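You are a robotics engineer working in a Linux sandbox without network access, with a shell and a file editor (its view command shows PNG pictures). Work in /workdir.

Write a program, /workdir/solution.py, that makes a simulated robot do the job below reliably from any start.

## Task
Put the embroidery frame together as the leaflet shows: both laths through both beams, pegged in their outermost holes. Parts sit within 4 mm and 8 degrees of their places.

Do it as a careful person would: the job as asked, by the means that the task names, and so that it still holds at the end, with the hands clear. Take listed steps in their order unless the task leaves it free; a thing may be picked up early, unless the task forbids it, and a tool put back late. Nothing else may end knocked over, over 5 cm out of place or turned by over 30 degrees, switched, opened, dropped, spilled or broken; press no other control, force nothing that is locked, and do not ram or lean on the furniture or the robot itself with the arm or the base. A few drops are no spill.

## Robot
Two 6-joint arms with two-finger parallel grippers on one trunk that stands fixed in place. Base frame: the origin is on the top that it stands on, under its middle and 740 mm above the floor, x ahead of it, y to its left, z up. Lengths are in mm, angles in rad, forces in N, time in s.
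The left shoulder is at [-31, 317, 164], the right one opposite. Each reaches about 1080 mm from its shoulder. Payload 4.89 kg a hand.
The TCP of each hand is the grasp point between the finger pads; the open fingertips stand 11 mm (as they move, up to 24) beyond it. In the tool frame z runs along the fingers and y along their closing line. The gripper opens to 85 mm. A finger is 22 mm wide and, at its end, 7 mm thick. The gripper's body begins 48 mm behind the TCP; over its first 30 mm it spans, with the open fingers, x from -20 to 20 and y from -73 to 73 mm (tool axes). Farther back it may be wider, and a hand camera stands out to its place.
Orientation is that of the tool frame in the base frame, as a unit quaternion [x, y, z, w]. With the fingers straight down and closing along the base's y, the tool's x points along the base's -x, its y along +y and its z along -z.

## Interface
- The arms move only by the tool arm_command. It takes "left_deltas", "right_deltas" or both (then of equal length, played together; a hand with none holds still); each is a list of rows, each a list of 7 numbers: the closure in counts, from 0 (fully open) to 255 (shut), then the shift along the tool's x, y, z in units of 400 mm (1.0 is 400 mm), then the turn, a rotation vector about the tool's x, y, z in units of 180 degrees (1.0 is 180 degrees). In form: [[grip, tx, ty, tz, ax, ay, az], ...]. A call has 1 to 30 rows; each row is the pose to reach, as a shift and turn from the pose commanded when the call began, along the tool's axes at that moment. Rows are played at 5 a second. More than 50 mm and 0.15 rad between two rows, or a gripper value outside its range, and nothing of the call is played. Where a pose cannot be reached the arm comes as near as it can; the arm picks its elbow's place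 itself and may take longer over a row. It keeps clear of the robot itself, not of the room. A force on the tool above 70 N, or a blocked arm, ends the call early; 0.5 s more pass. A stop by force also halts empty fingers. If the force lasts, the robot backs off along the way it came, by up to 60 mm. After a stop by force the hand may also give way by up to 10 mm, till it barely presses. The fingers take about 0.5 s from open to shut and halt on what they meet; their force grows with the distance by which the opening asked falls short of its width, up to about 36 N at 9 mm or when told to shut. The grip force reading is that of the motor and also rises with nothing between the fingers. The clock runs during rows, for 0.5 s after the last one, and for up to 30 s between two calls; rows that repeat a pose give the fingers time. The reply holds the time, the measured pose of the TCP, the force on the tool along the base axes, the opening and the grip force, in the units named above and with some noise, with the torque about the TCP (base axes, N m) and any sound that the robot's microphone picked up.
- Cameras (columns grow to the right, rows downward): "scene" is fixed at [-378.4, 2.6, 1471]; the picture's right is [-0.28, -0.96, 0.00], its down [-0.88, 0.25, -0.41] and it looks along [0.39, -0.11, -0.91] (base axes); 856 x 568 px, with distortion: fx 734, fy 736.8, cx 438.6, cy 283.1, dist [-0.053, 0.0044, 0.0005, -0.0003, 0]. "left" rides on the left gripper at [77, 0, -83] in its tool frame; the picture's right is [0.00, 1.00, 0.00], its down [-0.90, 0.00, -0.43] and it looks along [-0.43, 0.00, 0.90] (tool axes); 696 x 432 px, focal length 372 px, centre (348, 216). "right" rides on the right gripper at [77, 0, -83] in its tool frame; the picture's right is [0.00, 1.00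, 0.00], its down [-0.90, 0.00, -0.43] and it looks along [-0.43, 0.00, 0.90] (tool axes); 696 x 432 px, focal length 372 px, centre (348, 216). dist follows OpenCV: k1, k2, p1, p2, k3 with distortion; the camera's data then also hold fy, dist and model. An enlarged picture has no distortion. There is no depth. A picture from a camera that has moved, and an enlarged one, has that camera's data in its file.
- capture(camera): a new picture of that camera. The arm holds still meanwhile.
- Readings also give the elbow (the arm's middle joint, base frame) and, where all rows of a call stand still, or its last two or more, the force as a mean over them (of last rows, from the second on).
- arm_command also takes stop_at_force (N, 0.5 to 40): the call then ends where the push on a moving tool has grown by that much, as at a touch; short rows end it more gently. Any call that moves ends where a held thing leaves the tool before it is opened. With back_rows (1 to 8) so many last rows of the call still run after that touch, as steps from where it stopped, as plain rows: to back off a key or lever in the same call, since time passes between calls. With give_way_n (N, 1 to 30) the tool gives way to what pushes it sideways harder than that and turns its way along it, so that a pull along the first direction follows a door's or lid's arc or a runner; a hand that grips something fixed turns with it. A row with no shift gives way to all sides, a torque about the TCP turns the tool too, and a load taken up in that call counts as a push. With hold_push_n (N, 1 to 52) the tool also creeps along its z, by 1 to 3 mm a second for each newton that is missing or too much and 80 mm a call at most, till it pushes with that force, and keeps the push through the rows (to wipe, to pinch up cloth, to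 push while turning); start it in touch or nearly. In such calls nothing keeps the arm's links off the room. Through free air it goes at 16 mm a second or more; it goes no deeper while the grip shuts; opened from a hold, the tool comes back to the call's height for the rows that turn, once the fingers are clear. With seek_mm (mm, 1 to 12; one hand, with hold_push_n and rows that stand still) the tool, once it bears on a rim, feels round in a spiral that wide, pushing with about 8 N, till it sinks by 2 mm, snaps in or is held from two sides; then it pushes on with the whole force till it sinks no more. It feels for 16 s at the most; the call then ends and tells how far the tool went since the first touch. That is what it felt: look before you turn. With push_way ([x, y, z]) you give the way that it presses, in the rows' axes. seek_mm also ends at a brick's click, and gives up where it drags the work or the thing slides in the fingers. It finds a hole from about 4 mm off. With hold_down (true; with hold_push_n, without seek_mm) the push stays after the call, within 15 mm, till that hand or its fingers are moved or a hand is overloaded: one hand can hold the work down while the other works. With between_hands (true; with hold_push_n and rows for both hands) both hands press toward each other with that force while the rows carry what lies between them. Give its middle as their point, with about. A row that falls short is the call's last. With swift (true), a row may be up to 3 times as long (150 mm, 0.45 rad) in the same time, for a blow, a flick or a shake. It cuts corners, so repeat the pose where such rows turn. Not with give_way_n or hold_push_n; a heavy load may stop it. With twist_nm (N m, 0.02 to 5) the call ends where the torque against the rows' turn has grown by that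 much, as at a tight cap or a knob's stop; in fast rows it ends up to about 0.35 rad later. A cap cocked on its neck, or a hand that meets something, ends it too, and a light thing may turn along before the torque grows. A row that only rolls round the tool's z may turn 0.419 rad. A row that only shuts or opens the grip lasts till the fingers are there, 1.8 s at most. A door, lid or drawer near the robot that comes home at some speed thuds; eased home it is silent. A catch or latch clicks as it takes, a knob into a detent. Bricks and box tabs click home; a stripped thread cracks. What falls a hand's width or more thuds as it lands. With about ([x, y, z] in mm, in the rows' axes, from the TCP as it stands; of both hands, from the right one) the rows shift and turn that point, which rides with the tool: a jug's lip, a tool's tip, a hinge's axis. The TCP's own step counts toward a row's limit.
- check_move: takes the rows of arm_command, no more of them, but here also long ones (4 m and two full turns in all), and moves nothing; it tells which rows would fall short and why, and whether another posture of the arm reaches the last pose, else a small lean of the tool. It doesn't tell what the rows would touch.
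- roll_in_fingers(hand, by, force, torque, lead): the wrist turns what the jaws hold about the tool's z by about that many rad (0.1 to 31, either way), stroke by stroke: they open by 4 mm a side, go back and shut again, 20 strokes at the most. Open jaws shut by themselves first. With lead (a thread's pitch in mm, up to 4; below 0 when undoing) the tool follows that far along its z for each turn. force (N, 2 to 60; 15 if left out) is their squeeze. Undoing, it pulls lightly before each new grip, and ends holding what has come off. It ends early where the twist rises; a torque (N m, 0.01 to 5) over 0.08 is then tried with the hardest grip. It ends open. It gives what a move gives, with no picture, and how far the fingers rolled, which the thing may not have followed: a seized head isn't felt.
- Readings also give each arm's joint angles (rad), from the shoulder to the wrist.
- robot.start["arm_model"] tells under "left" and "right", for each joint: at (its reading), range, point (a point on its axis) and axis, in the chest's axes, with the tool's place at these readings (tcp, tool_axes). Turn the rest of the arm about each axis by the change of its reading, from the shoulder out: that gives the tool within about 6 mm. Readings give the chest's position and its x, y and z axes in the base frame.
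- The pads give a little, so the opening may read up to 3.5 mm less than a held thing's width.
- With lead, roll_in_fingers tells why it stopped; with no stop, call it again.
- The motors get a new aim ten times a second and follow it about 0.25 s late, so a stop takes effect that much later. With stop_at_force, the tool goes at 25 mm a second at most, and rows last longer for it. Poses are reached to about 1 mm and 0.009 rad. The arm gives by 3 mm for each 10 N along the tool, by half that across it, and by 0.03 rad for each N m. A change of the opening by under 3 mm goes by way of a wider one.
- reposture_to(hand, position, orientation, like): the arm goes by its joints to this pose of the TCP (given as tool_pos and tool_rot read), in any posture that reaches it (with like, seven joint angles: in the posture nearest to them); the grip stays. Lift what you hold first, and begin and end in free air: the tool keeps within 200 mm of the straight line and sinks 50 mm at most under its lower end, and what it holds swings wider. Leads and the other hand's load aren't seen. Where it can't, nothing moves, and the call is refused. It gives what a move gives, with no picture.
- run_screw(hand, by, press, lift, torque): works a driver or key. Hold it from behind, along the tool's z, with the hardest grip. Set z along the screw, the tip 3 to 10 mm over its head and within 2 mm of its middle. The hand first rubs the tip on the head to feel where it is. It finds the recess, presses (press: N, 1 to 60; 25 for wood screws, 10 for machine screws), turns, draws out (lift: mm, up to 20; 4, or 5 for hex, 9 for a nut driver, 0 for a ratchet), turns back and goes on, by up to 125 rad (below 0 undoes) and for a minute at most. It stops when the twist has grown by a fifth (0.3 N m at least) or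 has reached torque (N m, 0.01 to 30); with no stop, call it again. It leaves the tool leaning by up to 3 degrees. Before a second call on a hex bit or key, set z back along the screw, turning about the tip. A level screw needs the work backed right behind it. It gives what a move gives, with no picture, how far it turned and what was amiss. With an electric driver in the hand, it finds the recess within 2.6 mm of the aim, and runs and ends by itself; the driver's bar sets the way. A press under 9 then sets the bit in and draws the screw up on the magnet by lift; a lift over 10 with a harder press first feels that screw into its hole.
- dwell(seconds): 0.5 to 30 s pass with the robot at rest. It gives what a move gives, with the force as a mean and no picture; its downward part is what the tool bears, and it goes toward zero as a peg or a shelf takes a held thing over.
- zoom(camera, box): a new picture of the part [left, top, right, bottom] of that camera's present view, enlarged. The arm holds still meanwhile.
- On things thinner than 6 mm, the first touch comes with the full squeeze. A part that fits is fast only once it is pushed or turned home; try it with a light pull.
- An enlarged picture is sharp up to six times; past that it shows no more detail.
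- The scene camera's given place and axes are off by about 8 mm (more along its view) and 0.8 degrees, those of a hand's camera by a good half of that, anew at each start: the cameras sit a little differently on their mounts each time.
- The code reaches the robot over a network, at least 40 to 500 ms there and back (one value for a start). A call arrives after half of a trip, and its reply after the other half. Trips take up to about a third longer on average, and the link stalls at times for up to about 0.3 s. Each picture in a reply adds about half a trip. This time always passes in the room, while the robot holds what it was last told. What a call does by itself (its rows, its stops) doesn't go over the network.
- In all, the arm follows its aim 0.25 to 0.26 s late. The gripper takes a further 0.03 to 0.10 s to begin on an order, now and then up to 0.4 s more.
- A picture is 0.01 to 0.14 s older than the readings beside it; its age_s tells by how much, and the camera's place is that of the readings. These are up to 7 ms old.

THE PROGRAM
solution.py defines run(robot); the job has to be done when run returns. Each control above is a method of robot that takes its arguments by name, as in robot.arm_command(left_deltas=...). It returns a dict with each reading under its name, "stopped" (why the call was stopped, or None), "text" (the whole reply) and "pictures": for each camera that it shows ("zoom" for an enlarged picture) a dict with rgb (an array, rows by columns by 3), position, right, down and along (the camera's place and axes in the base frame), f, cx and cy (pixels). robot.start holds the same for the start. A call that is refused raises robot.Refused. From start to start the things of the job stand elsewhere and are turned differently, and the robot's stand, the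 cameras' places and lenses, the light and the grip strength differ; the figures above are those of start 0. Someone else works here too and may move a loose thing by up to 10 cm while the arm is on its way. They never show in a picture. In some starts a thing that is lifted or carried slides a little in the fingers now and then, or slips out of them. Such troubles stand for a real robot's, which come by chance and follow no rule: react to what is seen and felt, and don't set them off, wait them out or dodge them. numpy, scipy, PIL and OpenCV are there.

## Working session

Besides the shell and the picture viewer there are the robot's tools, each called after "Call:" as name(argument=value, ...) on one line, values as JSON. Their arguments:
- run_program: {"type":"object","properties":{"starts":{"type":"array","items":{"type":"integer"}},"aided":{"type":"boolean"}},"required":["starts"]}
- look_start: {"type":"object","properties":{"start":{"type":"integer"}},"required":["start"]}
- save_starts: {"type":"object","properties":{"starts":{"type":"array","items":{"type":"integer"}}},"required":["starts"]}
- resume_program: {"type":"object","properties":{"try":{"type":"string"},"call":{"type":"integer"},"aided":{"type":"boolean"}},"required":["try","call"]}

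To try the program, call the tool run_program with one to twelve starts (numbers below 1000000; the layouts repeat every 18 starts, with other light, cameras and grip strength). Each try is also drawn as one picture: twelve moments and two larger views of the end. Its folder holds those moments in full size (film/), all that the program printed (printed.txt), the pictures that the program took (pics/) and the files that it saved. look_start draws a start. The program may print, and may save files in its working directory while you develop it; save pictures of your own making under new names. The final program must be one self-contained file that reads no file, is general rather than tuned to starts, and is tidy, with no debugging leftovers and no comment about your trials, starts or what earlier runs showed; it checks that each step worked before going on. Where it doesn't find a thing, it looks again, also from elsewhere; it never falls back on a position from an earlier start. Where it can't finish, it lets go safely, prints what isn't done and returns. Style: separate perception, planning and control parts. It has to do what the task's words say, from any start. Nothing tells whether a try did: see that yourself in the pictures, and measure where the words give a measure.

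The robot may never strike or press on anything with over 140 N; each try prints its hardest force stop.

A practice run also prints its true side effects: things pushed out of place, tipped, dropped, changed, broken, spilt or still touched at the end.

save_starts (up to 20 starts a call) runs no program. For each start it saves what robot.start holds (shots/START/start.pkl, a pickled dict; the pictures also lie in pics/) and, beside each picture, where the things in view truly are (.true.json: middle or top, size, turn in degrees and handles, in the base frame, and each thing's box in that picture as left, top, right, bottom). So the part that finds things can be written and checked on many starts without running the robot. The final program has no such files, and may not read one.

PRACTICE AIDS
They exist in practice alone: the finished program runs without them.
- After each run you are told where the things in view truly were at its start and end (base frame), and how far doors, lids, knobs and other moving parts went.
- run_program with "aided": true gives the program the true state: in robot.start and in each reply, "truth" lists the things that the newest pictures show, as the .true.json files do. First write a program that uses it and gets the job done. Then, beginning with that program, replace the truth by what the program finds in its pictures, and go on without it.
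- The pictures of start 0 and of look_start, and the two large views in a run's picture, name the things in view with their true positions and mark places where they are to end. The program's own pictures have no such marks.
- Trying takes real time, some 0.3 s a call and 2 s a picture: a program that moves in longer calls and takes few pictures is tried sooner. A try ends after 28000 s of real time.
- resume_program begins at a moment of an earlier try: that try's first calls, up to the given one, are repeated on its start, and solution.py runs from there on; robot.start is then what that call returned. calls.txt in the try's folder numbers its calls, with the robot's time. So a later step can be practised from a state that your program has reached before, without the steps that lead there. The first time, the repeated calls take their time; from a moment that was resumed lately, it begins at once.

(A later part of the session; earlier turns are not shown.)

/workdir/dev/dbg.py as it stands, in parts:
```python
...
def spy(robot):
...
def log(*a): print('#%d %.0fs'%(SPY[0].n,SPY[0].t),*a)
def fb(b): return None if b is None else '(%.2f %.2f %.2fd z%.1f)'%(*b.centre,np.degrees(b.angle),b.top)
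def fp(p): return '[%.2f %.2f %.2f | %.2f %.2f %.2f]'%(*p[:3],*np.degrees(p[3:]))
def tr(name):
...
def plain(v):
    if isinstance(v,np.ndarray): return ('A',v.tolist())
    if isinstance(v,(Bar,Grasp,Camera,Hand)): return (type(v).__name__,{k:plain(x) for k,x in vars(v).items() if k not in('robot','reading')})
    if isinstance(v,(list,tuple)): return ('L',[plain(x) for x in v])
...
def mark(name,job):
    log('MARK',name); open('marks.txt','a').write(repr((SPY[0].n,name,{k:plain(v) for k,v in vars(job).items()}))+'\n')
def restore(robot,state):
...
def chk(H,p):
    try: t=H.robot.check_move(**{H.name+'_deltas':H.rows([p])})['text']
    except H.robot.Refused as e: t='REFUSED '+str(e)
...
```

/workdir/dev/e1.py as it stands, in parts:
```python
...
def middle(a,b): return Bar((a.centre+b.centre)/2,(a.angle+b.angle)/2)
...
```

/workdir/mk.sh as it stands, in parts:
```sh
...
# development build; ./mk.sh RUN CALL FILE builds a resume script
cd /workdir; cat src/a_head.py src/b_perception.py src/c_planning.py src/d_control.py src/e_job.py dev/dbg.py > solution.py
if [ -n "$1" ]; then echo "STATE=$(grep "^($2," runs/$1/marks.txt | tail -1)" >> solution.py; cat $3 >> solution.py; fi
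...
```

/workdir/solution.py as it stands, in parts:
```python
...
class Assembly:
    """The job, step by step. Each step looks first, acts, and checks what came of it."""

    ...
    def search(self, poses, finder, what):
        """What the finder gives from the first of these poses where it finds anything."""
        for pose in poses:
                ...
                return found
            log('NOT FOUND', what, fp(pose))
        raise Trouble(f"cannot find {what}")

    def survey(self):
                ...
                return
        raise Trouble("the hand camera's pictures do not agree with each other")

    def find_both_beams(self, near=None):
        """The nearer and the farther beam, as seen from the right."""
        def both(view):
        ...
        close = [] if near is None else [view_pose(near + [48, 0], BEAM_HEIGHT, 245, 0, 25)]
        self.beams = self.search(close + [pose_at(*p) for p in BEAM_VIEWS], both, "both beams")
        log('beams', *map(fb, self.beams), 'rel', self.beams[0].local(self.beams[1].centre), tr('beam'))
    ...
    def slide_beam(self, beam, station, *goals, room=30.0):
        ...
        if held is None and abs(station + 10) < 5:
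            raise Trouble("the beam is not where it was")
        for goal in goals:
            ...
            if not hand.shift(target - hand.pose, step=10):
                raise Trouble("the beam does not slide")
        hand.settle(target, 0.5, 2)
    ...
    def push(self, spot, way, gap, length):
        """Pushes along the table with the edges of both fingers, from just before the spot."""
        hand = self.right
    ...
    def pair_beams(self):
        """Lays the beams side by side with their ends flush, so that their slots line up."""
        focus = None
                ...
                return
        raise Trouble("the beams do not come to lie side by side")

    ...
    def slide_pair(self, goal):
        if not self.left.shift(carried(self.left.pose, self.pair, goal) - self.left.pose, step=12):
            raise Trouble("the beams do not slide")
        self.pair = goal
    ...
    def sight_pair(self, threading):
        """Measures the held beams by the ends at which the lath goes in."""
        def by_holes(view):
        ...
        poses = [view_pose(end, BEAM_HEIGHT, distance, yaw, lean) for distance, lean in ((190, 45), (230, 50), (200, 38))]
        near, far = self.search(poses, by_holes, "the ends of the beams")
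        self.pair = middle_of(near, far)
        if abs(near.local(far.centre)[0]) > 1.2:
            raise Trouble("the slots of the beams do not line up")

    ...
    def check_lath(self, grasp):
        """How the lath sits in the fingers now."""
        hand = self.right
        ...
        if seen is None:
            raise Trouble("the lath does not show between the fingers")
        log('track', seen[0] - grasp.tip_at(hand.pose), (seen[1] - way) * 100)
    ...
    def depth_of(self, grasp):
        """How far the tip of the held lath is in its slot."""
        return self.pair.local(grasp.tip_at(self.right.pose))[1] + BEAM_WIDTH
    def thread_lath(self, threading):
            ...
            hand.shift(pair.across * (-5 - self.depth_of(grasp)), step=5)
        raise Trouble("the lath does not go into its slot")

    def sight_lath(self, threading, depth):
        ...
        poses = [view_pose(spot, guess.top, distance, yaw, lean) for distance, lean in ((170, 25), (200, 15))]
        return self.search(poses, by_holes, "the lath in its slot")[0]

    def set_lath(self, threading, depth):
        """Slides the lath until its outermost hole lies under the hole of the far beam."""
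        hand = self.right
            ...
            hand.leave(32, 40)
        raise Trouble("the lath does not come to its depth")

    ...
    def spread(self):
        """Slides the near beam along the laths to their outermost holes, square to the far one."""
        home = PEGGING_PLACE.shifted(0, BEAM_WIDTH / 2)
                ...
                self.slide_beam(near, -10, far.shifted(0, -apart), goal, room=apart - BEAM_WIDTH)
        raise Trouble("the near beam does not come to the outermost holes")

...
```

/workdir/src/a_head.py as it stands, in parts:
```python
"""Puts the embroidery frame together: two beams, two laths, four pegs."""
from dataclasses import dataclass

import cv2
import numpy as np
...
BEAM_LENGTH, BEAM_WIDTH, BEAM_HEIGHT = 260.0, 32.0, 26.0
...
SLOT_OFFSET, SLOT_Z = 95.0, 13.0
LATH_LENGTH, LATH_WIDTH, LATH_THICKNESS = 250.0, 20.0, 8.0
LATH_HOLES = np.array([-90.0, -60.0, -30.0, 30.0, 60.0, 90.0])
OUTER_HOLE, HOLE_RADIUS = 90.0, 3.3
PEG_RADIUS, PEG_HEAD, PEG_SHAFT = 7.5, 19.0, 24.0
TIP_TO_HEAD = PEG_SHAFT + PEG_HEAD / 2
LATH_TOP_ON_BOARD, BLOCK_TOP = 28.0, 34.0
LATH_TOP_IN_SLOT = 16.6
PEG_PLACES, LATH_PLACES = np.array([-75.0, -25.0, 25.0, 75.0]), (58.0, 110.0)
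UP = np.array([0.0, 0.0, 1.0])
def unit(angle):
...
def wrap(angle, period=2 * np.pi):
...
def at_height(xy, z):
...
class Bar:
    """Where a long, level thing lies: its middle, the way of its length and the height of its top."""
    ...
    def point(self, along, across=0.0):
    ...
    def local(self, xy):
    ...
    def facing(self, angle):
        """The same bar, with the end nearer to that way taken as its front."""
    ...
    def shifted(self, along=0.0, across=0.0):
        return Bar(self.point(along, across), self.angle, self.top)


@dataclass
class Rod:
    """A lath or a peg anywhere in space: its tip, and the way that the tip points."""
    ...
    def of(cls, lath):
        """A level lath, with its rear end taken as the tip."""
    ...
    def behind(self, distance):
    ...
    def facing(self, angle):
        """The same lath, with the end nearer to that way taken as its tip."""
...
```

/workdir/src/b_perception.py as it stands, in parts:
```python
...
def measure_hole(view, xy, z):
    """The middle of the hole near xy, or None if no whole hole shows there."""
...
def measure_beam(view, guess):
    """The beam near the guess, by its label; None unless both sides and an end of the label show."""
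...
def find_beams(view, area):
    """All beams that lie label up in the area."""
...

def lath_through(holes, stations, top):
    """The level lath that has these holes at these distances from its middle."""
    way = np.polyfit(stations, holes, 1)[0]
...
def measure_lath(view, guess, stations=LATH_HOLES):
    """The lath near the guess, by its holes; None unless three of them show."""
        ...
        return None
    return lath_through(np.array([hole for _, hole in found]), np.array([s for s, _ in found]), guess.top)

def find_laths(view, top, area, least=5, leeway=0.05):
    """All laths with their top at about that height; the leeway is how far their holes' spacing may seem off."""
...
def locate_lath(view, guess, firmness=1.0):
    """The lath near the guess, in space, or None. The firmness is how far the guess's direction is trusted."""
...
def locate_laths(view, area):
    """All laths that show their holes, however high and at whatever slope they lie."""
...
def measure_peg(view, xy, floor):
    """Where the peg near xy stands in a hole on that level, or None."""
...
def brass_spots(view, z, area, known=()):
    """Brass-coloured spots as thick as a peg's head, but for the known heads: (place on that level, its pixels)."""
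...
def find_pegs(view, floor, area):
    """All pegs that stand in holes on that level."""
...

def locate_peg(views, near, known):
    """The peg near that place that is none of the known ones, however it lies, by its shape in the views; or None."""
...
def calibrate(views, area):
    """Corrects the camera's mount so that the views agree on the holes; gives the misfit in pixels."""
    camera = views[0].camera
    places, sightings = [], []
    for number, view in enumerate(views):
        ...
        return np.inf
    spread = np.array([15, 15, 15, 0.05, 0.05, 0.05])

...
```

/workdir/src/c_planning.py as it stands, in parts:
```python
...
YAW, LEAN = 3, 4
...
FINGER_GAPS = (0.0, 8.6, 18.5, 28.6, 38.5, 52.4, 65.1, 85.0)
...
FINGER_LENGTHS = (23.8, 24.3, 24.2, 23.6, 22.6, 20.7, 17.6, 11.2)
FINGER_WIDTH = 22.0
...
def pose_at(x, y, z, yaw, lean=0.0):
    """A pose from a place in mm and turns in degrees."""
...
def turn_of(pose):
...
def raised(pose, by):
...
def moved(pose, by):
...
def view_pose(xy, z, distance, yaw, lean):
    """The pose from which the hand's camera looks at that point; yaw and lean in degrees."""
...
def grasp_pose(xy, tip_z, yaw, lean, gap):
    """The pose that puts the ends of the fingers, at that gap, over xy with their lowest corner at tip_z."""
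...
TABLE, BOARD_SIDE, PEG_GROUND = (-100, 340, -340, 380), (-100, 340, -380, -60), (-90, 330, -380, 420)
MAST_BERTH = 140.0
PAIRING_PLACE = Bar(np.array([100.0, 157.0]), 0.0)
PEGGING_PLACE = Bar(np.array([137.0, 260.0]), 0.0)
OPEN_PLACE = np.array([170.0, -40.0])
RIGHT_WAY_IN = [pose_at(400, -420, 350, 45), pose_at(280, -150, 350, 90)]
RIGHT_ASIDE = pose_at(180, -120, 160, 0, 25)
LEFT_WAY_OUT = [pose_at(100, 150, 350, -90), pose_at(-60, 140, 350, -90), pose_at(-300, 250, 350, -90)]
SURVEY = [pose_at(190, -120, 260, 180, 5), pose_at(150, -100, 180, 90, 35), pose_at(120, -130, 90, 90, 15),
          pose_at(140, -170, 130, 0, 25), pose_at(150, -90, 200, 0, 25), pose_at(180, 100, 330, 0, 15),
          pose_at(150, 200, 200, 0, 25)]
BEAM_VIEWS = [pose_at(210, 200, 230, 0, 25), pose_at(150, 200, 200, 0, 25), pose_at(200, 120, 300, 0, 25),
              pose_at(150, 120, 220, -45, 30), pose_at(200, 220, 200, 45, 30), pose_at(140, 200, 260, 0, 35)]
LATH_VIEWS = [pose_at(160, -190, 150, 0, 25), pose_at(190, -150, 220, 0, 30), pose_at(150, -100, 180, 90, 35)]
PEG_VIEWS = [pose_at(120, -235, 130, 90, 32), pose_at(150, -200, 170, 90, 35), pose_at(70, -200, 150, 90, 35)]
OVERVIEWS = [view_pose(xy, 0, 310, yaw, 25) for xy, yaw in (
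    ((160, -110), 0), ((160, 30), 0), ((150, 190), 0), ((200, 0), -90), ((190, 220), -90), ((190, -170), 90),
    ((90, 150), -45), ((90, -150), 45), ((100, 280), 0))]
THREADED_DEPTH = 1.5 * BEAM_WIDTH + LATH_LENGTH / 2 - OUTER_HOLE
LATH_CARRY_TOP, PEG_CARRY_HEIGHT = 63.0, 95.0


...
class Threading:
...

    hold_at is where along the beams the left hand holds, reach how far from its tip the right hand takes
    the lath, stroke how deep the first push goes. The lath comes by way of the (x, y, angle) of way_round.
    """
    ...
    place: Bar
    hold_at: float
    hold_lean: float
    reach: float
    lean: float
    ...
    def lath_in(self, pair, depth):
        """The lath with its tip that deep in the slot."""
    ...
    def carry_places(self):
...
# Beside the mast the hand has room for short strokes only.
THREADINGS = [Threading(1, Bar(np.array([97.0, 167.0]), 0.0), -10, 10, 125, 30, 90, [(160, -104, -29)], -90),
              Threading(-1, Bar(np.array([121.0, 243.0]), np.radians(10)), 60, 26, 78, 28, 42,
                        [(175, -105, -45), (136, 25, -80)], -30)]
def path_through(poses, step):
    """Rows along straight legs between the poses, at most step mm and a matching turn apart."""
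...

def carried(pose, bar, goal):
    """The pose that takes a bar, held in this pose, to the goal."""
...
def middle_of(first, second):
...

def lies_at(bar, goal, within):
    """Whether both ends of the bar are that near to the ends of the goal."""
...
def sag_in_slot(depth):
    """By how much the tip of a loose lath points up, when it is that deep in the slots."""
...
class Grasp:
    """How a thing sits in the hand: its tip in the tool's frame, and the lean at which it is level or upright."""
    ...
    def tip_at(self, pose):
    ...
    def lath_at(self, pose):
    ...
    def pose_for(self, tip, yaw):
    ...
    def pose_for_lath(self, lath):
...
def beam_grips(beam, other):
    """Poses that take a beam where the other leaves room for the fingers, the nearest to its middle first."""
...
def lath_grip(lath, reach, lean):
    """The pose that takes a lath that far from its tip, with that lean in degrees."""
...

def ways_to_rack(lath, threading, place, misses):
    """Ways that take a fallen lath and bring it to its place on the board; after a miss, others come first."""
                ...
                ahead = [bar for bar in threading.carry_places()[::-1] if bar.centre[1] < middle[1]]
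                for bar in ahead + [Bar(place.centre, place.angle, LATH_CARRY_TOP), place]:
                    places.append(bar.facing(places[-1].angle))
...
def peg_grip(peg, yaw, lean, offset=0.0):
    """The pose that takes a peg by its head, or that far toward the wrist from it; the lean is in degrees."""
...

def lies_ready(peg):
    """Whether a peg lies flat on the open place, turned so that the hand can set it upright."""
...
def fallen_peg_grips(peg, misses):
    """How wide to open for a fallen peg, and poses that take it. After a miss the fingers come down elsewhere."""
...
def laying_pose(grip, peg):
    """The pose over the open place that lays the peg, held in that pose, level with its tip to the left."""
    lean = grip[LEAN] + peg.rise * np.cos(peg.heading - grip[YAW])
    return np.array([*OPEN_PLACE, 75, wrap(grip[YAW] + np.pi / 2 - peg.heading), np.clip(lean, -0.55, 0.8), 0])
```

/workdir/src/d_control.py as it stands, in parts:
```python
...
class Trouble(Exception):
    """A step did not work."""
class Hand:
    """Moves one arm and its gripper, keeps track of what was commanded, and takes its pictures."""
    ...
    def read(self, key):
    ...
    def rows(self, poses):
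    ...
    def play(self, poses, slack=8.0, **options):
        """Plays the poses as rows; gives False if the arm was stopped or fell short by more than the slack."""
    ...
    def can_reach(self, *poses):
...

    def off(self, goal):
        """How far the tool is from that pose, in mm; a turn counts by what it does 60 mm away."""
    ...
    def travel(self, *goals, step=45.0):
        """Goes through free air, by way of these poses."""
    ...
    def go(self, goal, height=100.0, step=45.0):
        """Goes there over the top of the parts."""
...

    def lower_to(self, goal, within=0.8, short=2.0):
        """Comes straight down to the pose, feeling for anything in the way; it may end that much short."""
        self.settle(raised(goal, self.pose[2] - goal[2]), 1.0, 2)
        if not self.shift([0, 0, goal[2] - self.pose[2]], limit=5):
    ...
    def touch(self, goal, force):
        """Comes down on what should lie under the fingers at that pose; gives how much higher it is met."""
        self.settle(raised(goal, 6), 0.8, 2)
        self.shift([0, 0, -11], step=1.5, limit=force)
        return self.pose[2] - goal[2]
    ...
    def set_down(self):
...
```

```bash
cd /workdir && cat > src/e_job.py <<'EOF'

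class Assembly:
    """The job, step by step. Each step looks first, acts, and checks what came of it."""

    TRIES = 10

    def __init__(self, robot):
        self.robot = robot
        self.left, self.right = Hand(robot, "left"), Hand(robot, "right")
        self.left_parked = True
        self.block = None
        self.beams = None
        self.pair = None
        self.misses = 0

    # Looking

    def views(self, poses):
        """Pictures from those of the poses that the right hand gets to."""
        for pose in poses:
            try:
                self.right.go(pose)
            except Trouble:
                continue
            yield self.right.look()

    def search(self, poses, finder, what):
        """What the finder gives from the first of these poses where it finds anything."""
        for view in self.views(poses):
            found = finder(view)
            if found:
                return found
            log('NOT FOUND', what, fp(self.right.pose))
        raise Trouble(f"cannot find {what}")

    def ready_arms(self):
        """Takes the left arm out of the way and brings the right hand over the table."""
        for hand, way in ((self.left, LEFT_WAY_FROM_START + LEFT_WAY_OUT), (self.right, RIGHT_WAY_IN)):
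            hand.travel(raised(hand.aim, way[0][2] - hand.aim[2]), *way)

    def survey(self):
        """Calibrates the right hand's camera on the parts, and finds the block that holds the pegs."""
        views = list(self.views(SURVEY))
        if calibrate(views, TABLE) > 0.6 and calibrate(views + list(self.views(BEAM_VIEWS + LATH_VIEWS)), TABLE) > 0.6:
            raise Trouble("the hand camera's pictures do not agree with each other")
        self.block = self.search(PEG_VIEWS, lambda view: find_block(view, BOARD_SIDE), "the four pegs")
        log('cal', self.right.camera.mount, 'block', fb(self.block), tr('peg'))

    def find_both_beams(self):
        """The nearer and the farther beam, as seen from the right."""
        def both(view):
            beams = [beam.facing(0) for beam in find_beams(view, TABLE)]
            return len(beams) == 2 and sorted(beams, key=lambda beam: beam.centre[1])

        close = [view_pose(middle_of(*self.beams).centre + [48, 0], BEAM_HEIGHT, 245, 0, 25)] if self.beams else []
        self.beams = self.search(close + BEAM_VIEWS, both, "both beams")
        log('beams', *map(fb, self.beams), 'rel', self.beams[0].local(self.beams[1].centre), tr('beam'))
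        return self.beams

    # The beams

    def slide_beam(self, beam, other, *goals):
        """Takes a beam and slides it over the table by way of the goals."""
        hand = self.right
        grip, *_ = hand.first_in_reach([grip, carried(grip, beam, goals[-1])] for grip in beam_grips(beam, other))
        hand.approach(grip, 48, within=2)
        hand.take(BEAM_WIDTH)
        held, start = measure_beam(hand.look(), beam) or beam, hand.pose
        log('held', fb(held), fb(beam))
        for goal in goals:
            if not hand.shift(carried(start, held, goal) - hand.pose, limit=15):
                raise Trouble("the beam does not slide")
        hand.settle(carried(start, held, goals[-1]), 0.5, 2)
        hand.leave(40)

    def push(self, spot, way, gap, length):
        """Pushes along the table with the edges of both fingers, from just before the spot."""
        hand = self.right
        start = grasp_pose(spot - (FINGER_WIDTH / 2 + 6) * way, 5, np.arctan2(-way[1], -way[0]), 0, gap)
        hand.approach(start, gap, within=2)
        hand.shift((6 + length) * way, limit=8)
        back = moved(hand.aim, -5 * way)
        hand.travel(back, raised(back, 45), step=20)

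    def pair_beams(self):
        """Lays the beams side by side with their ends flush, so that their slots line up."""
        for _ in range(12):
            near, far = self.find_both_beams()
            (along, across), pair = near.local(far.centre), middle_of(near, far)
            askew = abs(far.angle - near.angle)
            if abs(along) > 20 or across > 76 or askew > 0.12:
                if lies_at(near, PAIRING_PLACE, 12):
                    self.slide_beam(far, near, near.shifted(0, 62))
                else:
                    self.slide_beam(near, far, PAIRING_PLACE)
            elif across > BEAM_WIDTH + 0.8 or askew > 0.006:
                self.push(far.point(0, BEAM_WIDTH / 2), -near.across, 85, across - BEAM_WIDTH + 4)
            elif abs(along) > 0.7:
                self.push(pair.point(BEAM_LENGTH / 2 + abs(along) / 2), -pair.along, 25, abs(along) + 4)
            else:
                self.pair = pair
                return
        raise Trouble("the beams do not come to lie side by side")

    def grip_pair(self, station, lean):
        """Takes both beams in the left hand, that far from their middle."""
        hand = self.left
        grip = grasp_pose(self.pair.point(station), 4, self.pair.angle, np.radians(lean), 2 * BEAM_WIDTH)
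        self.right.go(RIGHT_ASIDE)
        if self.left_parked:
            self.left_parked = False
            hand.travel(*LEFT_WAY_OUT[1::-1], LEFT_READY)
        hand.set_gap(85)
        if hand.off(grip) > 5:
            hand.approach(grip, 85, within=1.5, height=60)
        hand.take(2 * BEAM_WIDTH)

    def slide_pair(self, goal):
        """Has the left hand slide both beams there, with whatever is in them."""
        if not lies_at(self.pair, goal, 5):
            self.grip_pair(*SLIDING_HOLD)
            if not self.left.shift(carried(self.left.pose, self.pair, goal) - self.left.pose, step=12, limit=20):
                raise Trouble("the beams do not slide")
            self.pair, self.beams = goal, beams_of(goal)

    def park_left(self):
        if not self.left_parked:
            self.right.go(RIGHT_ASIDE)
            self.left.leave(85)
            self.left.travel(LEFT_READY, *LEFT_WAY_OUT)
            self.left_parked = True

    def sight_pair(self, threading):
        """Measures the held beams by the ends at which the lath goes in."""
        station = threading.side * SLOT_OFFSET

        def both(view):
            beams = [measure_beam(view, beam) for beam in beams_of(self.pair)]
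            return all(beams) and [by_its_hole(view, beam, station) for beam in beams]

        end, yaw = self.pair.point(station, -20), np.degrees(self.pair.angle) - 90
        poses = [view_pose(end, BEAM_HEIGHT, away, yaw, lean) for away, lean in ((190, 45), (230, 50), (200, 38))]
        near, far = self.search(poses, both, "the ends of the beams")
        log('sight', fb(near), fb(far), tr('beam'))
        self.pair = middle_of(near, far)
        if abs(near.local(far.centre)[0]) > 1.4:
            raise Trouble("the slots of the beams do not line up")

    # The laths

    def return_lath(self, lath, threading, place):
        """Picks up a lath that lies astray and lays it on the board again."""
        hand = self.right
        self.misses += 1
        grip, *way, _ = hand.first_in_reach(ways_to_rack(lath, threading, place, self.misses - 1))
        log('return lath', lath, fp(grip), tr('lath'))
        hand.approach(grip, 32, short=lath_grip_leeway(lath, grip))
        hand.take(LATH_WIDTH)
        hand.travel(way[0], step=10)
        hand.travel(*way[1:], step=25)
        hand.set_down()
        self.misses = 0

    def gather_laths(self, number):
        """Sees to it that the laths still to be fitted lie on the board; gives the depth of one that is started."""
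        threading, places = THREADINGS[number], rack_places(self.block)
        for _ in range(4):
            self.right.set_gap(85)
            racked = []
            for view in self.views(LATH_VIEWS):
                racked += [k for k, place in enumerate(places) if any(
                    lies_on(lath, place) for lath in locate_laths(view, BOARD_SIDE))]
                if len(set(racked)) >= len(places) - number:
                    return None
            pair = middle_of(*self.find_both_beams())

            def others(view):
                return [lath for lath in locate_laths(view, TABLE) if not any(lies_on(lath, p) for p in places)
                        and all(done.depth_of(pair, lath) is None for done in THREADINGS[:number])]

            lath = max(self.search(LATH_OVERVIEWS, others, "a lath"), key=lambda lath: lath.behind(LATH_LENGTH / 2)[2])
            if threading.depth_of(pair, lath) is not None:
                return threading.depth_of(pair, lath)
            self.return_lath(lath, threading, places[max(set(range(len(places))) - set(racked))])
        raise Trouble("the laths do not come to lie on the board")

    def take_lath(self, threading):
        hand = self.right
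        hand.set_gap(85)
        laths = self.search(LATH_VIEWS, lambda view: find_laths(view, LATH_TOP_ON_BOARD, BOARD_SIDE), "a lath")
        lath = Rod.of(min(laths, key=lambda lath: lath.centre[1]).facing(0))
        hand.approach(lath_grip(lath, threading.reach, threading.lean), 32)
        hand.take(LATH_WIDTH)
        grasp = Grasp.of(hand.pose, lath.tip)
        hand.travel(raised(hand.aim, LATH_CARRY_TOP - LATH_TOP_ON_BOARD), step=15)
        return self.check_lath(grasp)

    def check_lath(self, grasp):
        """How the lath sits in the fingers now."""
        hand = self.right
        hand.check_hold(LATH_WIDTH)
        seen = locate_lath(hand.look(), grasp.lath_at(hand.pose))
        if seen is None:
            raise Trouble("the lath does not show between the fingers")
        log('track', seen.tip - grasp.tip_at(hand.pose), np.degrees(seen.rise - grasp.lath_at(hand.pose).rise).round(2))
        return Grasp.of(hand.pose, seen.tip, seen.rise)

    def depth_of(self, grasp):
        """How far the tip of the held lath is in its slot."""
        return self.pair.local(grasp.tip_at(self.right.pose))[1] + BEAM_WIDTH

    def feed(self, grasp, depth, step=5.0, limit=10.0):
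        """Moves the held lath along its slot to that depth; gives False if it met something."""
        return self.right.shift(self.pair.across * (depth - self.depth_of(grasp)), step, limit)

    def thread_lath(self, threading):
        """Brings a lath from the board and starts it through both beams; gives how deep it is."""
        hand = self.right
        grasp = self.take_lath(threading)
        before = threading.lath_in(self.pair, -5)
        way = [*threading.carry_places(), before.lifted_to(LATH_CARRY_TOP), before.lifted_to(SLOT_Z + 16)]
        hand.travel(*map(grasp.pose_for_lath, way), step=25)
        for lift in (0.3, 1.5, -0.9, 2.7, -2.1):
            grasp = self.check_lath(grasp)
            ready = grasp.pose_for_lath(before.lifted_to(SLOT_Z + LATH_THICKNESS / 2 + lift))
            hand.shift(ready - hand.pose, limit=5)
            hand.settle(ready, 0.4)
            entered = self.feed(grasp, 12, 3, 4) and self.feed(grasp, min(threading.stroke, THREADED_DEPTH), 5, 8)
            log('enter', lift, entered, self.depth_of(grasp), grasp.tip_at(hand.pose)[2], hand.force)
            if entered:
                depth = self.depth_of(grasp)
                hand.leave(32, 40)
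                return depth
            self.feed(grasp, -5)
        raise Trouble("the lath does not go into its slot")

    def sight_lath(self, threading, depth):
        """The lath that is about so deep in its slot."""
        def by_holes(view):
            outside = LATH_HOLES[LATH_HOLES + LATH_LENGTH / 2 > depth + 8]
            guesses = (threading.lath_in(self.pair, depth + more) for more in (0, 4, -4, 8, -8, 12, -12))
            return next(filter(None, (measure_lath(view, guess, outside) for guess in guesses)), None)

        spot, yaw = self.pair.point(threading.side * SLOT_OFFSET, -85), np.degrees(self.pair.angle) - 90
        poses = [view_pose(spot, LATH_TOP_IN_SLOT, away, yaw, lean) for away, lean in ((170, 25), (200, 15), (230, 25))]
        return self.search(poses, by_holes, "the lath in its slot")

    def set_lath(self, threading, depth, within):
        """Slides the lath until its outermost hole lies under the hole of the far beam."""
        hand = self.right
        for _ in range(5):
            lath = self.sight_lath(threading, depth)
            tip = lath.point(-LATH_LENGTH / 2)
            depth = self.pair.local(tip)[1] + BEAM_WIDTH
            log('depth', depth, fb(lath), tr('lath'))
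            if abs(THREADED_DEPTH - depth) < within:
                return
            stroke, sag = min(THREADED_DEPTH - depth, 45), sag_in_slot(depth)
            spot = tip + (depth + 40 + max(stroke, 0)) * lath.along
            hand.approach(grasp_pose(spot, 4, lath.angle, np.radians(threading.lean), LATH_WIDTH), 32, height=60)
            hand.take(LATH_WIDTH)
            grasp = Grasp.of(hand.pose, at_height(tip, SLOT_Z - 0.4 + sag * depth), sag)
            hand.shift(grasp.pose_for(at_height(tip, SLOT_Z), hand.pose[YAW]) - hand.pose)
            if self.feed(grasp, depth + stroke):
                self.feed(grasp, depth + stroke)
            depth = self.depth_of(grasp)
            log('stroke', depth, hand.force)
            hand.leave(32, 40)
        raise Trouble("the lath does not come to its depth")

    def fit_lath(self, number):
        threading, depth = THREADINGS[number], None
        if self.pair is None:
            depth = self.gather_laths(number)
            self.pair_beams()
        self.slide_pair(threading.place)
        self.grip_pair(*threading.hold)
        self.sight_pair(threading)
        self.set_lath(threading, depth or self.thread_lath(threading), 0.9)

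    # The pegs

    def clear_for_pegs(self):
        """Slides the work to where the frame has room, and takes the left hand away."""
        if self.pair is None:
            self.pair_beams()
        self.slide_pair(PEGGING_PLACE)
        self.park_left()

    def draw_aside(self, beam, by):
        """Slides a beam that has no room for a finger behind it, with both fingertips pressed on its top."""
        hand = self.right
        press = grasp_pose(beam.centre, BEAM_HEIGHT, beam.angle - np.pi / 2, 0, 85)
        hand.set_gap(85)
        if abs(hand.touch(press, 3)) > 3:
            raise Trouble("the beam is not where it was")
        hand.play([hand.aim] * 6 + path_through([hand.aim, moved(hand.aim, by * beam.across)], 3), hold_push_n=9)
        log('dragged', hand.force, fp(hand.pose - press))
        hand.aim[:3] = hand.pose[:3]
        hand.shift([0, 0, 50], step=20)

    def spread(self, within):
        """Slides the near beam along the laths to their outermost holes, square to the far one."""
        home = beams_of(PEGGING_PLACE)[1]
        for _ in range(8):
            near, far = self.find_both_beams()
            goal, apart = far.shifted(0, -2 * OUTER_HOLE), -far.local(near.centre)[1]
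            if (np.abs(offsets_at_slots(near, goal)) < [1.8, within]).all():
                return
            if apart < BEAM_WIDTH + 26:
                self.draw_aside(near, -42)
            elif not lies_at(far, home, 8) and apart < 2 * OUTER_HOLE - 30:
                self.slide_beam(far, near, home)
            else:
                self.slide_beam(near, far, far.shifted(0, -apart), goal)
        raise Trouble("the near beam does not come to the outermost holes")

    def line_up(self, number):
        """Sees to it that a lath's outermost hole lies under the hole that gets this peg."""
        if number < len(THREADINGS):
            self.pair = self.find_both_beams()[1].shifted(0, -BEAM_WIDTH / 2)
            self.set_lath(THREADINGS[number], THREADED_DEPTH, 1.3)
        else:
            self.spread(1.0)

    def pegs_in_block(self, wanted):
        """The pegs that stand in the block, by the number of their hole."""
        self.right.set_gap(85)
        pegs = {}
        for view in self.views(PEG_VIEWS):
            for peg in find_pegs(view, BLOCK_TOP, BOARD_SIDE):
                apart = np.linalg.norm(self.block.point(PEG_PLACES) - peg, axis=1)
                if apart.min() < 4:
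                    pegs.setdefault(int(apart.argmin()), peg)
            log('pegs', pegs, tr('peg'))
            if len(pegs) >= wanted:
                break
        return pegs

    def put_peg(self, grasp, hole, floor, yaw):
        """Carries the held peg to a hole on that level and sets it in; gives False if it does not go in."""
        hand = self.right
        hand.travel(*peg_route(hand.aim, grasp.pose_for(at_height(hole + 22 * unit(yaw), floor + 16), yaw)), step=30)
        hand.check_hold(2 * PEG_RADIUS)
        seen = measure_hole(hand.look(), hole, floor) if grasp.lean > 0 else None
        log('hole', seen, hole, 'tip', grasp.tip_at(hand.pose), tr('peg'))
        hole = hole if seen is None else seen
        for aside in (0, 2, -2, 4, -4):
            ready = grasp.pose_for(at_height(hole + aside * unit(yaw), floor + 10), yaw)
            hand.travel(ready, step=15)
            hand.settle(ready, 0.4, 4)
            hand.shift([0, 0, -38], step=2.5, limit=7)
            hand.check_hold(2 * PEG_RADIUS)
            log('   in', grasp.tip_at(hand.pose) - at_height(hole, floor - PEG_SHAFT), hand.force)
            if grasp.tip_at(hand.pose)[2] < floor - 13:
                hand.leave(30, 40)
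                return True
            hand.shift([0, 0, ready[2] - hand.pose[2]], step=5)
        return False

    def press_peg(self, number):
        """Presses on the place of a peg's head; gives whether a peg is home there."""
        hand, yaw = self.right, np.radians(THREADINGS[number % 2].peg_yaw)
        edge = peg_holes(self.beams)[number] - FINGER_WIDTH / 2 * np.cos(PEG_LEAN) * unit(yaw)
        hand.set_gap(0)
        proud = hand.touch(grasp_pose(edge, BEAM_HEIGHT + PEG_HEAD, yaw, PEG_LEAN, 0), 8)
        log('proud', proud, hand.force, tr('peg'))
        hand.shift([0, 0, 40], step=20)
        return abs(proud) < 2.5

    def find_fallen_peg(self, known):
        """A peg that is none of those whose heads are known."""
        for view in self.views(OVERVIEWS):
            for place, _ in brass_spots(view, PEG_RADIUS, PEG_GROUND, known):
                poses = islice(filter(self.right.can_reach, views_round(place)), 3)
                peg = locate_peg([view, *self.views(poses)], place, known)
                log('fallen', place, peg, tr('peg'))
                if peg:
                    return peg
        raise Trouble("cannot find the missing peg")

    def return_peg(self, peg, hole):
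        """Sets a fallen peg in that hole of the block, or else lays it so that this can be done next."""
        hand = self.right
        if lies_ready(peg):
            peg = laid_flat(peg)
            opening, grips = 25, [peg_grip(peg, peg.heading + np.pi, 50)]
        else:
            opening, grips = fallen_peg_grips(peg, self.misses)
        self.misses += 1
        grip, = hand.first_in_reach([grip] for grip in grips)
        hand.approach(grip, opening, short=4)
        hand.set_gap(0)
        log('gripped', hand.gap, fp(grip))
        if not 8 < hand.gap < opening - 3:
            raise Trouble("the fingers missed the peg")
        self.misses = 0
        if lies_ready(peg) or stands_upright(peg):
            grasp = peg_grasp(hand.pose, peg)
            hand.shift([0, 0, 40], step=8)
            if not self.put_peg(grasp, hole, BLOCK_TOP, np.sign(grasp.lean + 0.2) * np.pi / 2):
                hand.go(np.array([*OPEN_PLACE, *hand.aim[2:]]))
        else:
            hand.go(laying_pose(grip, peg), step=25)
        hand.set_down()

    def fit_peg(self, number):
        hand, wanted = self.right, len(PEG_PLACES) - number
        self.line_up(number)
        pegs = self.pegs_in_block(wanted)
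        if len(pegs) < wanted and self.press_peg(number):
            return
        for _ in range(5):
            if len(pegs) >= wanted:
                break
            hand.set_gap(85)
            free = max(set(range(len(PEG_PLACES))) - set(pegs))
            known = heads_of(pegs.values(), BLOCK_TOP) + heads_of(peg_holes(self.beams)[:number], BEAM_HEIGHT)
            self.return_peg(self.find_fallen_peg(known), self.block.point(PEG_PLACES[free]))
            pegs = self.pegs_in_block(wanted)
        else:
            raise Trouble("a peg does not come back to the block")

        place = pegs[max(pegs)]
        peg = Rod(at_height(place, BLOCK_TOP - PEG_SHAFT), -UP)
        hand.approach(peg_grip(peg, np.pi / 2, np.degrees(PEG_LEAN)), 30)
        hand.take(2 * PEG_RADIUS)
        grasp = peg_grasp(hand.pose, peg)
        hand.shift([0, 0, 32], step=6)
        yaw = np.radians(THREADINGS[number % 2].peg_yaw)
        if not self.put_peg(grasp, peg_holes(self.beams)[number], BEAM_HEIGHT, yaw):
            self.put_peg(grasp, place, BLOCK_TOP, np.pi / 2)
            raise Trouble("the peg does not go into the frame")
        if not self.press_peg(number):
            raise Trouble("the peg is not home")

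    def check_frame(self):
        """Squares the frame, and looks whether a peg stands in each of its corners."""
        self.right.set_gap(85)
        self.spread(2.5)
        unseen = peg_holes(self.beams)
        for view in self.views([self.right.aim, *BEAM_VIEWS]):
            log('corners', [measure_peg(view, hole, BEAM_HEIGHT) for hole in unseen], unseen)
            unseen = [hole for hole in unseen if measure_peg(view, hole, BEAM_HEIGHT) is None]
            if not unseen:
                return
        raise Trouble(f"{len(unseen)} of the pegs do not show in their holes")

    # The whole

    def let_go(self):
        """Sets down whatever is held and takes both hands off the work."""
        self.pair = None
        self.right.set_down()
        self.right.set_gap(85)
        self.park_left()

    def attempt(self, step, *arguments):
        """Does a step; after any trouble it lets go and begins the step anew. Gives whether it worked."""
        for number in range(self.TRIES):
            try:
                if number:
                    self.let_go()
                step(*arguments)
                return True
            except (Trouble, self.robot.Refused) as trouble:
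                print(f"Trouble: {trouble}")
                log('TROUBLE', tr('beam'), tr('lath'), tr('peg'))
        return False

    def work(self, first=0):
        steps = [("readying the arms", self.ready_arms), ("finding the parts", self.survey)]
        steps += [(f"lath {k + 1}", self.fit_lath, k) for k in range(len(THREADINGS))]
        steps += [("making room for the frame", self.clear_for_pegs)]
        steps += [(f"peg {k + 1}", self.fit_peg, k) for k in range(len(PEG_PLACES))]
        steps += [("the last check", self.check_frame)]
        steps = steps[first:]
        while steps and (mark(10 - len(steps), self) or self.attempt(*steps[0][1:])):
            steps.pop(0)
        self.attempt(self.let_go)
        print("Not done: " + ", ".join(step[0] for step in steps) if steps else "The frame is put together.")


def run(robot):
    robot = spy(robot)
    Assembly(robot).work()
EOF
python - <<'EOF'
import re
def sub(f,a,b,n=1):
    s=open(f).read(); assert a in s,(f,a); open(f,'w').write(s.replace(a,b,n))
A,B,C,D='src/a_head.py','src/b_perception.py','src/c_planning.py','src/d_control.py'
sub(A,'from dataclasses import dataclass\n','from dataclasses import dataclass\nfrom itertools import islice\n')
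sub(A,'LATH_TOP_IN_SLOT = 16.6','LATH_TOP_IN_SLOT = 16.0')
sub(A,'''        return Bar(self.point(along, across), self.angle, self.top)
''','''        return Bar(self.point(along, across), self.angle, self.top)

    def lifted_to(self, top):
        return Bar(self.centre, self.angle, top)
''')
sub(B,'''def lath_through(holes, stations, top):
    """The level lath that has these holes at these distances from its middle."""''','''def by_its_hole(view, beam, station):
    """The beam placed by the hole at that distance from its middle, if that shows."""
    hole = measure_hole(view, beam.point(station), BEAM_HEIGHT)
    return beam if hole is None else Bar(hole, beam.angle).shifted(-station)


def bar_through(holes, stations, top):
    """The level bar that has these holes at these distances from its middle."""''')
s=open(B).read().replace('lath_through(','bar_through('); open(B,'w').write(s)
sub(B,'''def locate_peg(views''','''def find_block(view, area):
    """The block in which all four pegs stand in a row, or None."""
    pegs = np.array(sorted(find_pegs(view, BLOCK_TOP, area), key=lambda peg: peg[0]))
    if len(pegs) != len(PEG_PLACES):
        return None
    block = bar_through(pegs, PEG_PLACES, BLOCK_TOP)
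    return block if np.abs(block.point(PEG_PLACES) - pegs).max() < 3 else None


def locate_peg(views''')
sub(B,'''    camera = views[0].camera
    places, sightings = [], []''','''    places, sightings = [], []''')
sub(B,'''    spread = np.array([15, 15, 15, 0.05, 0.05, 0.05])''','''    camera, spread = views[0].camera, np.array([15, 15, 15, 0.05, 0.05, 0.05])''')
sub(C,'''LEFT_WAY_OUT = [''','''LEFT_WAY_FROM_START, LEFT_READY = [pose_at(220, 80, 350, -90)], pose_at(85, 160, 200, 0)
LEFT_WAY_OUT = [''')
sub(C,'''THREADED_DEPTH = 1.5''','''LATH_OVERVIEWS = OVERVIEWS + [view_pose(xy, 0, 200, -90, 25) for xy in ((195, 60), (60, 130))]
THREADED_DEPTH = 1.5''')
sub(C,'''LATH_CARRY_TOP, PEG_CARRY_HEIGHT = 63.0, 95.0
''','''LATH_CARRY_TOP, PEG_CARRY_HEIGHT, PEG_LEAN = 63.0, 95.0, np.radians(30)
SLIDING_HOLD = 60, 26
''')
sub(C,'''    hold_at is where along the beams the left hand holds, reach how far from its tip the right hand takes
    the lath, stroke how deep the first push goes. The lath comes by way of the (x, y, angle) of way_round.''',
'''    hold is where along the beams the left hand holds and how it leans, reach how far from its tip the right
    hand takes the lath, stroke how deep the first push goes. The lath comes by the (x, y, angle) of way_round.''')
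sub(C,'''    hold_at: float
    hold_lean: float
''','''    hold: tuple
''')
sub(C,'0.0), -10, 10, 125','0.0), (-10, 10), 125')
sub(C,'np.radians(10)), 60, 26, 78','np.radians(10)), SLIDING_HOLD, 78')
sub(C,'''def carried(pose''','''def peg_route(start, goal):
    """Poses that carry a peg low between the block and the frame, and turn it where there is room."""
    first, last = (raised(pose, max(0.0, PEG_CARRY_HEIGHT - pose[2])) for pose in (start, goal))
    turning = [np.array([MAST_BERTH + 25, np.clip(pose[1], -130, 10), *pose[2:]]) for pose in (first, last)]
    return [first, *turning, last, goal]


def views_round(place):
    """Poses that show a small thing closely, from different sides."""
    turns = ((0, 25), (-60, 45), (60, 45), (0, 0), (-90, 25), (90, 25), (-30, 35), (30, 35))
    return [view_pose(place, 10, 200, yaw, lean) for yaw, lean in turns]


def carried(pose''')
sub(C,'''def lies_at(bar''','''def beams_of(pair):
    return [pair.shifted(0, side * BEAM_WIDTH / 2) for side in (-1, 1)]


def peg_holes(beams):
    """The holes of the near and the far beam in the order in which they are pegged."""
    return [beam.point(threading.side * SLOT_OFFSET) for beam in beams[::-1] for threading in THREADINGS]


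def heads_of(pegs, floor):
    return [at_height(peg, floor + PEG_HEAD / 2) for peg in pegs]


def rack_places(block):
    return [block.shifted(0, across).lifted_to(LATH_TOP_ON_BOARD) for across in LATH_PLACES]


def offsets_at_slots(beam, goal):
    """How far the beam's slots are from those of the goal, along it and across it."""
    slots = np.array([-SLOT_OFFSET, SLOT_OFFSET])
    return goal.local(beam.point(slots)) - goal.local(goal.point(slots))


def lies_on(lath, place):
    """Whether a lath lies level on that place of the board."""
    ends = lath.behind(np.array([0, LATH_LENGTH]))
    along, across = place.local(ends).T
    level = np.abs(ends[:, 2] + LATH_THICKNESS / 2 - place.top).max() < 5.5
    return level and abs(along.mean()) < 25 and np.abs(across).max() < 12


def lies_at(bar''')
sub(C,'''def ways_to_rack(''','''def lath_grip_leeway(lath, grip):
    """How far short of that pose the fingers may stop and still reach the middle of the lath's edges."""
    end = grip[:3] + turn_of(grip).apply([-FINGER_WIDTH / 2, 0, np.interp(LATH_WIDTH, FINGER_GAPS, FINGER_LENGTHS)])
    return lath.behind((lath.tip - end) @ lath.way)[2] - 0.5 - end[2]


def ways_to_rack(''')
sub(C,'[Bar(place.centre, place.angle, LATH_CARRY_TOP), place]','[place.lifted_to(LATH_CARRY_TOP), place]')
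sub(C,'''def lies_ready(peg):''','''def peg_grasp(pose, peg):
    """How a peg sits in fingers that have shut on its head, with its tip down or away from the wrist."""
    grasp = Grasp.of(pose, peg.tip, np.arctan2(-peg.way[:2] @ unit(pose[YAW]), -peg.way[2]))
    return Grasp(grasp.tip * [1, 0, 1], grasp.lean)


def stands_upright(peg):
    return peg.rise < -1.25


def laid_flat(peg):
    way = at_height(unit(peg.heading), 0)
    return Rod(at_height(peg.behind(TIP_TO_HEAD)[:2], PEG_RADIUS) + TIP_TO_HEAD * way, way)


def lies_ready(peg):''')
sub(C,'''    lean = grip[LEAN] + peg.rise * np.cos(peg.heading - grip[YAW])
    return np.array([*OPEN_PLACE, 75, wrap(grip[YAW] + np.pi / 2 - peg.heading), np.clip(lean, -0.55, 0.8), 0])''',
'''    turn = 0.0 if abs(peg.rise) > 1.25 else grip[YAW] - peg.heading
    lean = np.clip(grip[LEAN] + peg.rise * np.cos(turn), -0.55, 0.8)
    return np.array([*OPEN_PLACE, 75, wrap(turn + np.pi / 2), lean, 0])''')
sub(D,'''    def off(self, goal):''','''    def first_in_reach(self, ways):
        """The first of these lists of poses that the arm can follow."""
        for way in islice(ways, 40):
            if self.can_reach(*way):
                return way
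        raise Trouble(f"the {self.name} hand has no way to take the part")

    def off(self, goal):''')
sub(D,'''    def lower_to(self, goal, within=0.8, short=2.0):
        """Comes straight down to the pose, feeling for anything in the way; it may end that much short."""
        self.settle(raised(goal, self.pose[2] - goal[2]), 1.0, 2)''','''    def approach(self, goal, gap, within=0.8, short=2.0, height=100.0):
        """Comes down to the pose with the fingers at that gap, feeling its way; it may end that much short."""
        self.set_gap(gap)
        self.go(raised(goal, 28), height)
        self.settle(raised(goal, 28), 1.0, 2)''')
sub(D,'''        self.settle(raised(goal, 6), 0.8, 2)
        self.shift([0, 0, -11], step=1.5, limit=force)''','''        self.go(raised(goal, 13), 90)
        self.settle(raised(goal, 13), 0.8, 2)
        self.shift([0, 0, -19], step=1.5, limit=force)''')
G='dev/dbg.py'
sub(G,"(Bar,Grasp,Camera,Hand)","(Bar,Rod,Grasp,Camera,Hand)")
sub(G,"{k:plain(v) for k,v in vars(job).items()}","{k:plain(v) for k,v in vars(job).items() if k!='robot'}")
sub(G,"**{H.name+'_deltas':H.rows([p])}","**H.rows([p])")
EOF
./mk.sh; python -m pyflakes solution.py 2>/dev/null | head
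```

```text
(no output)
```

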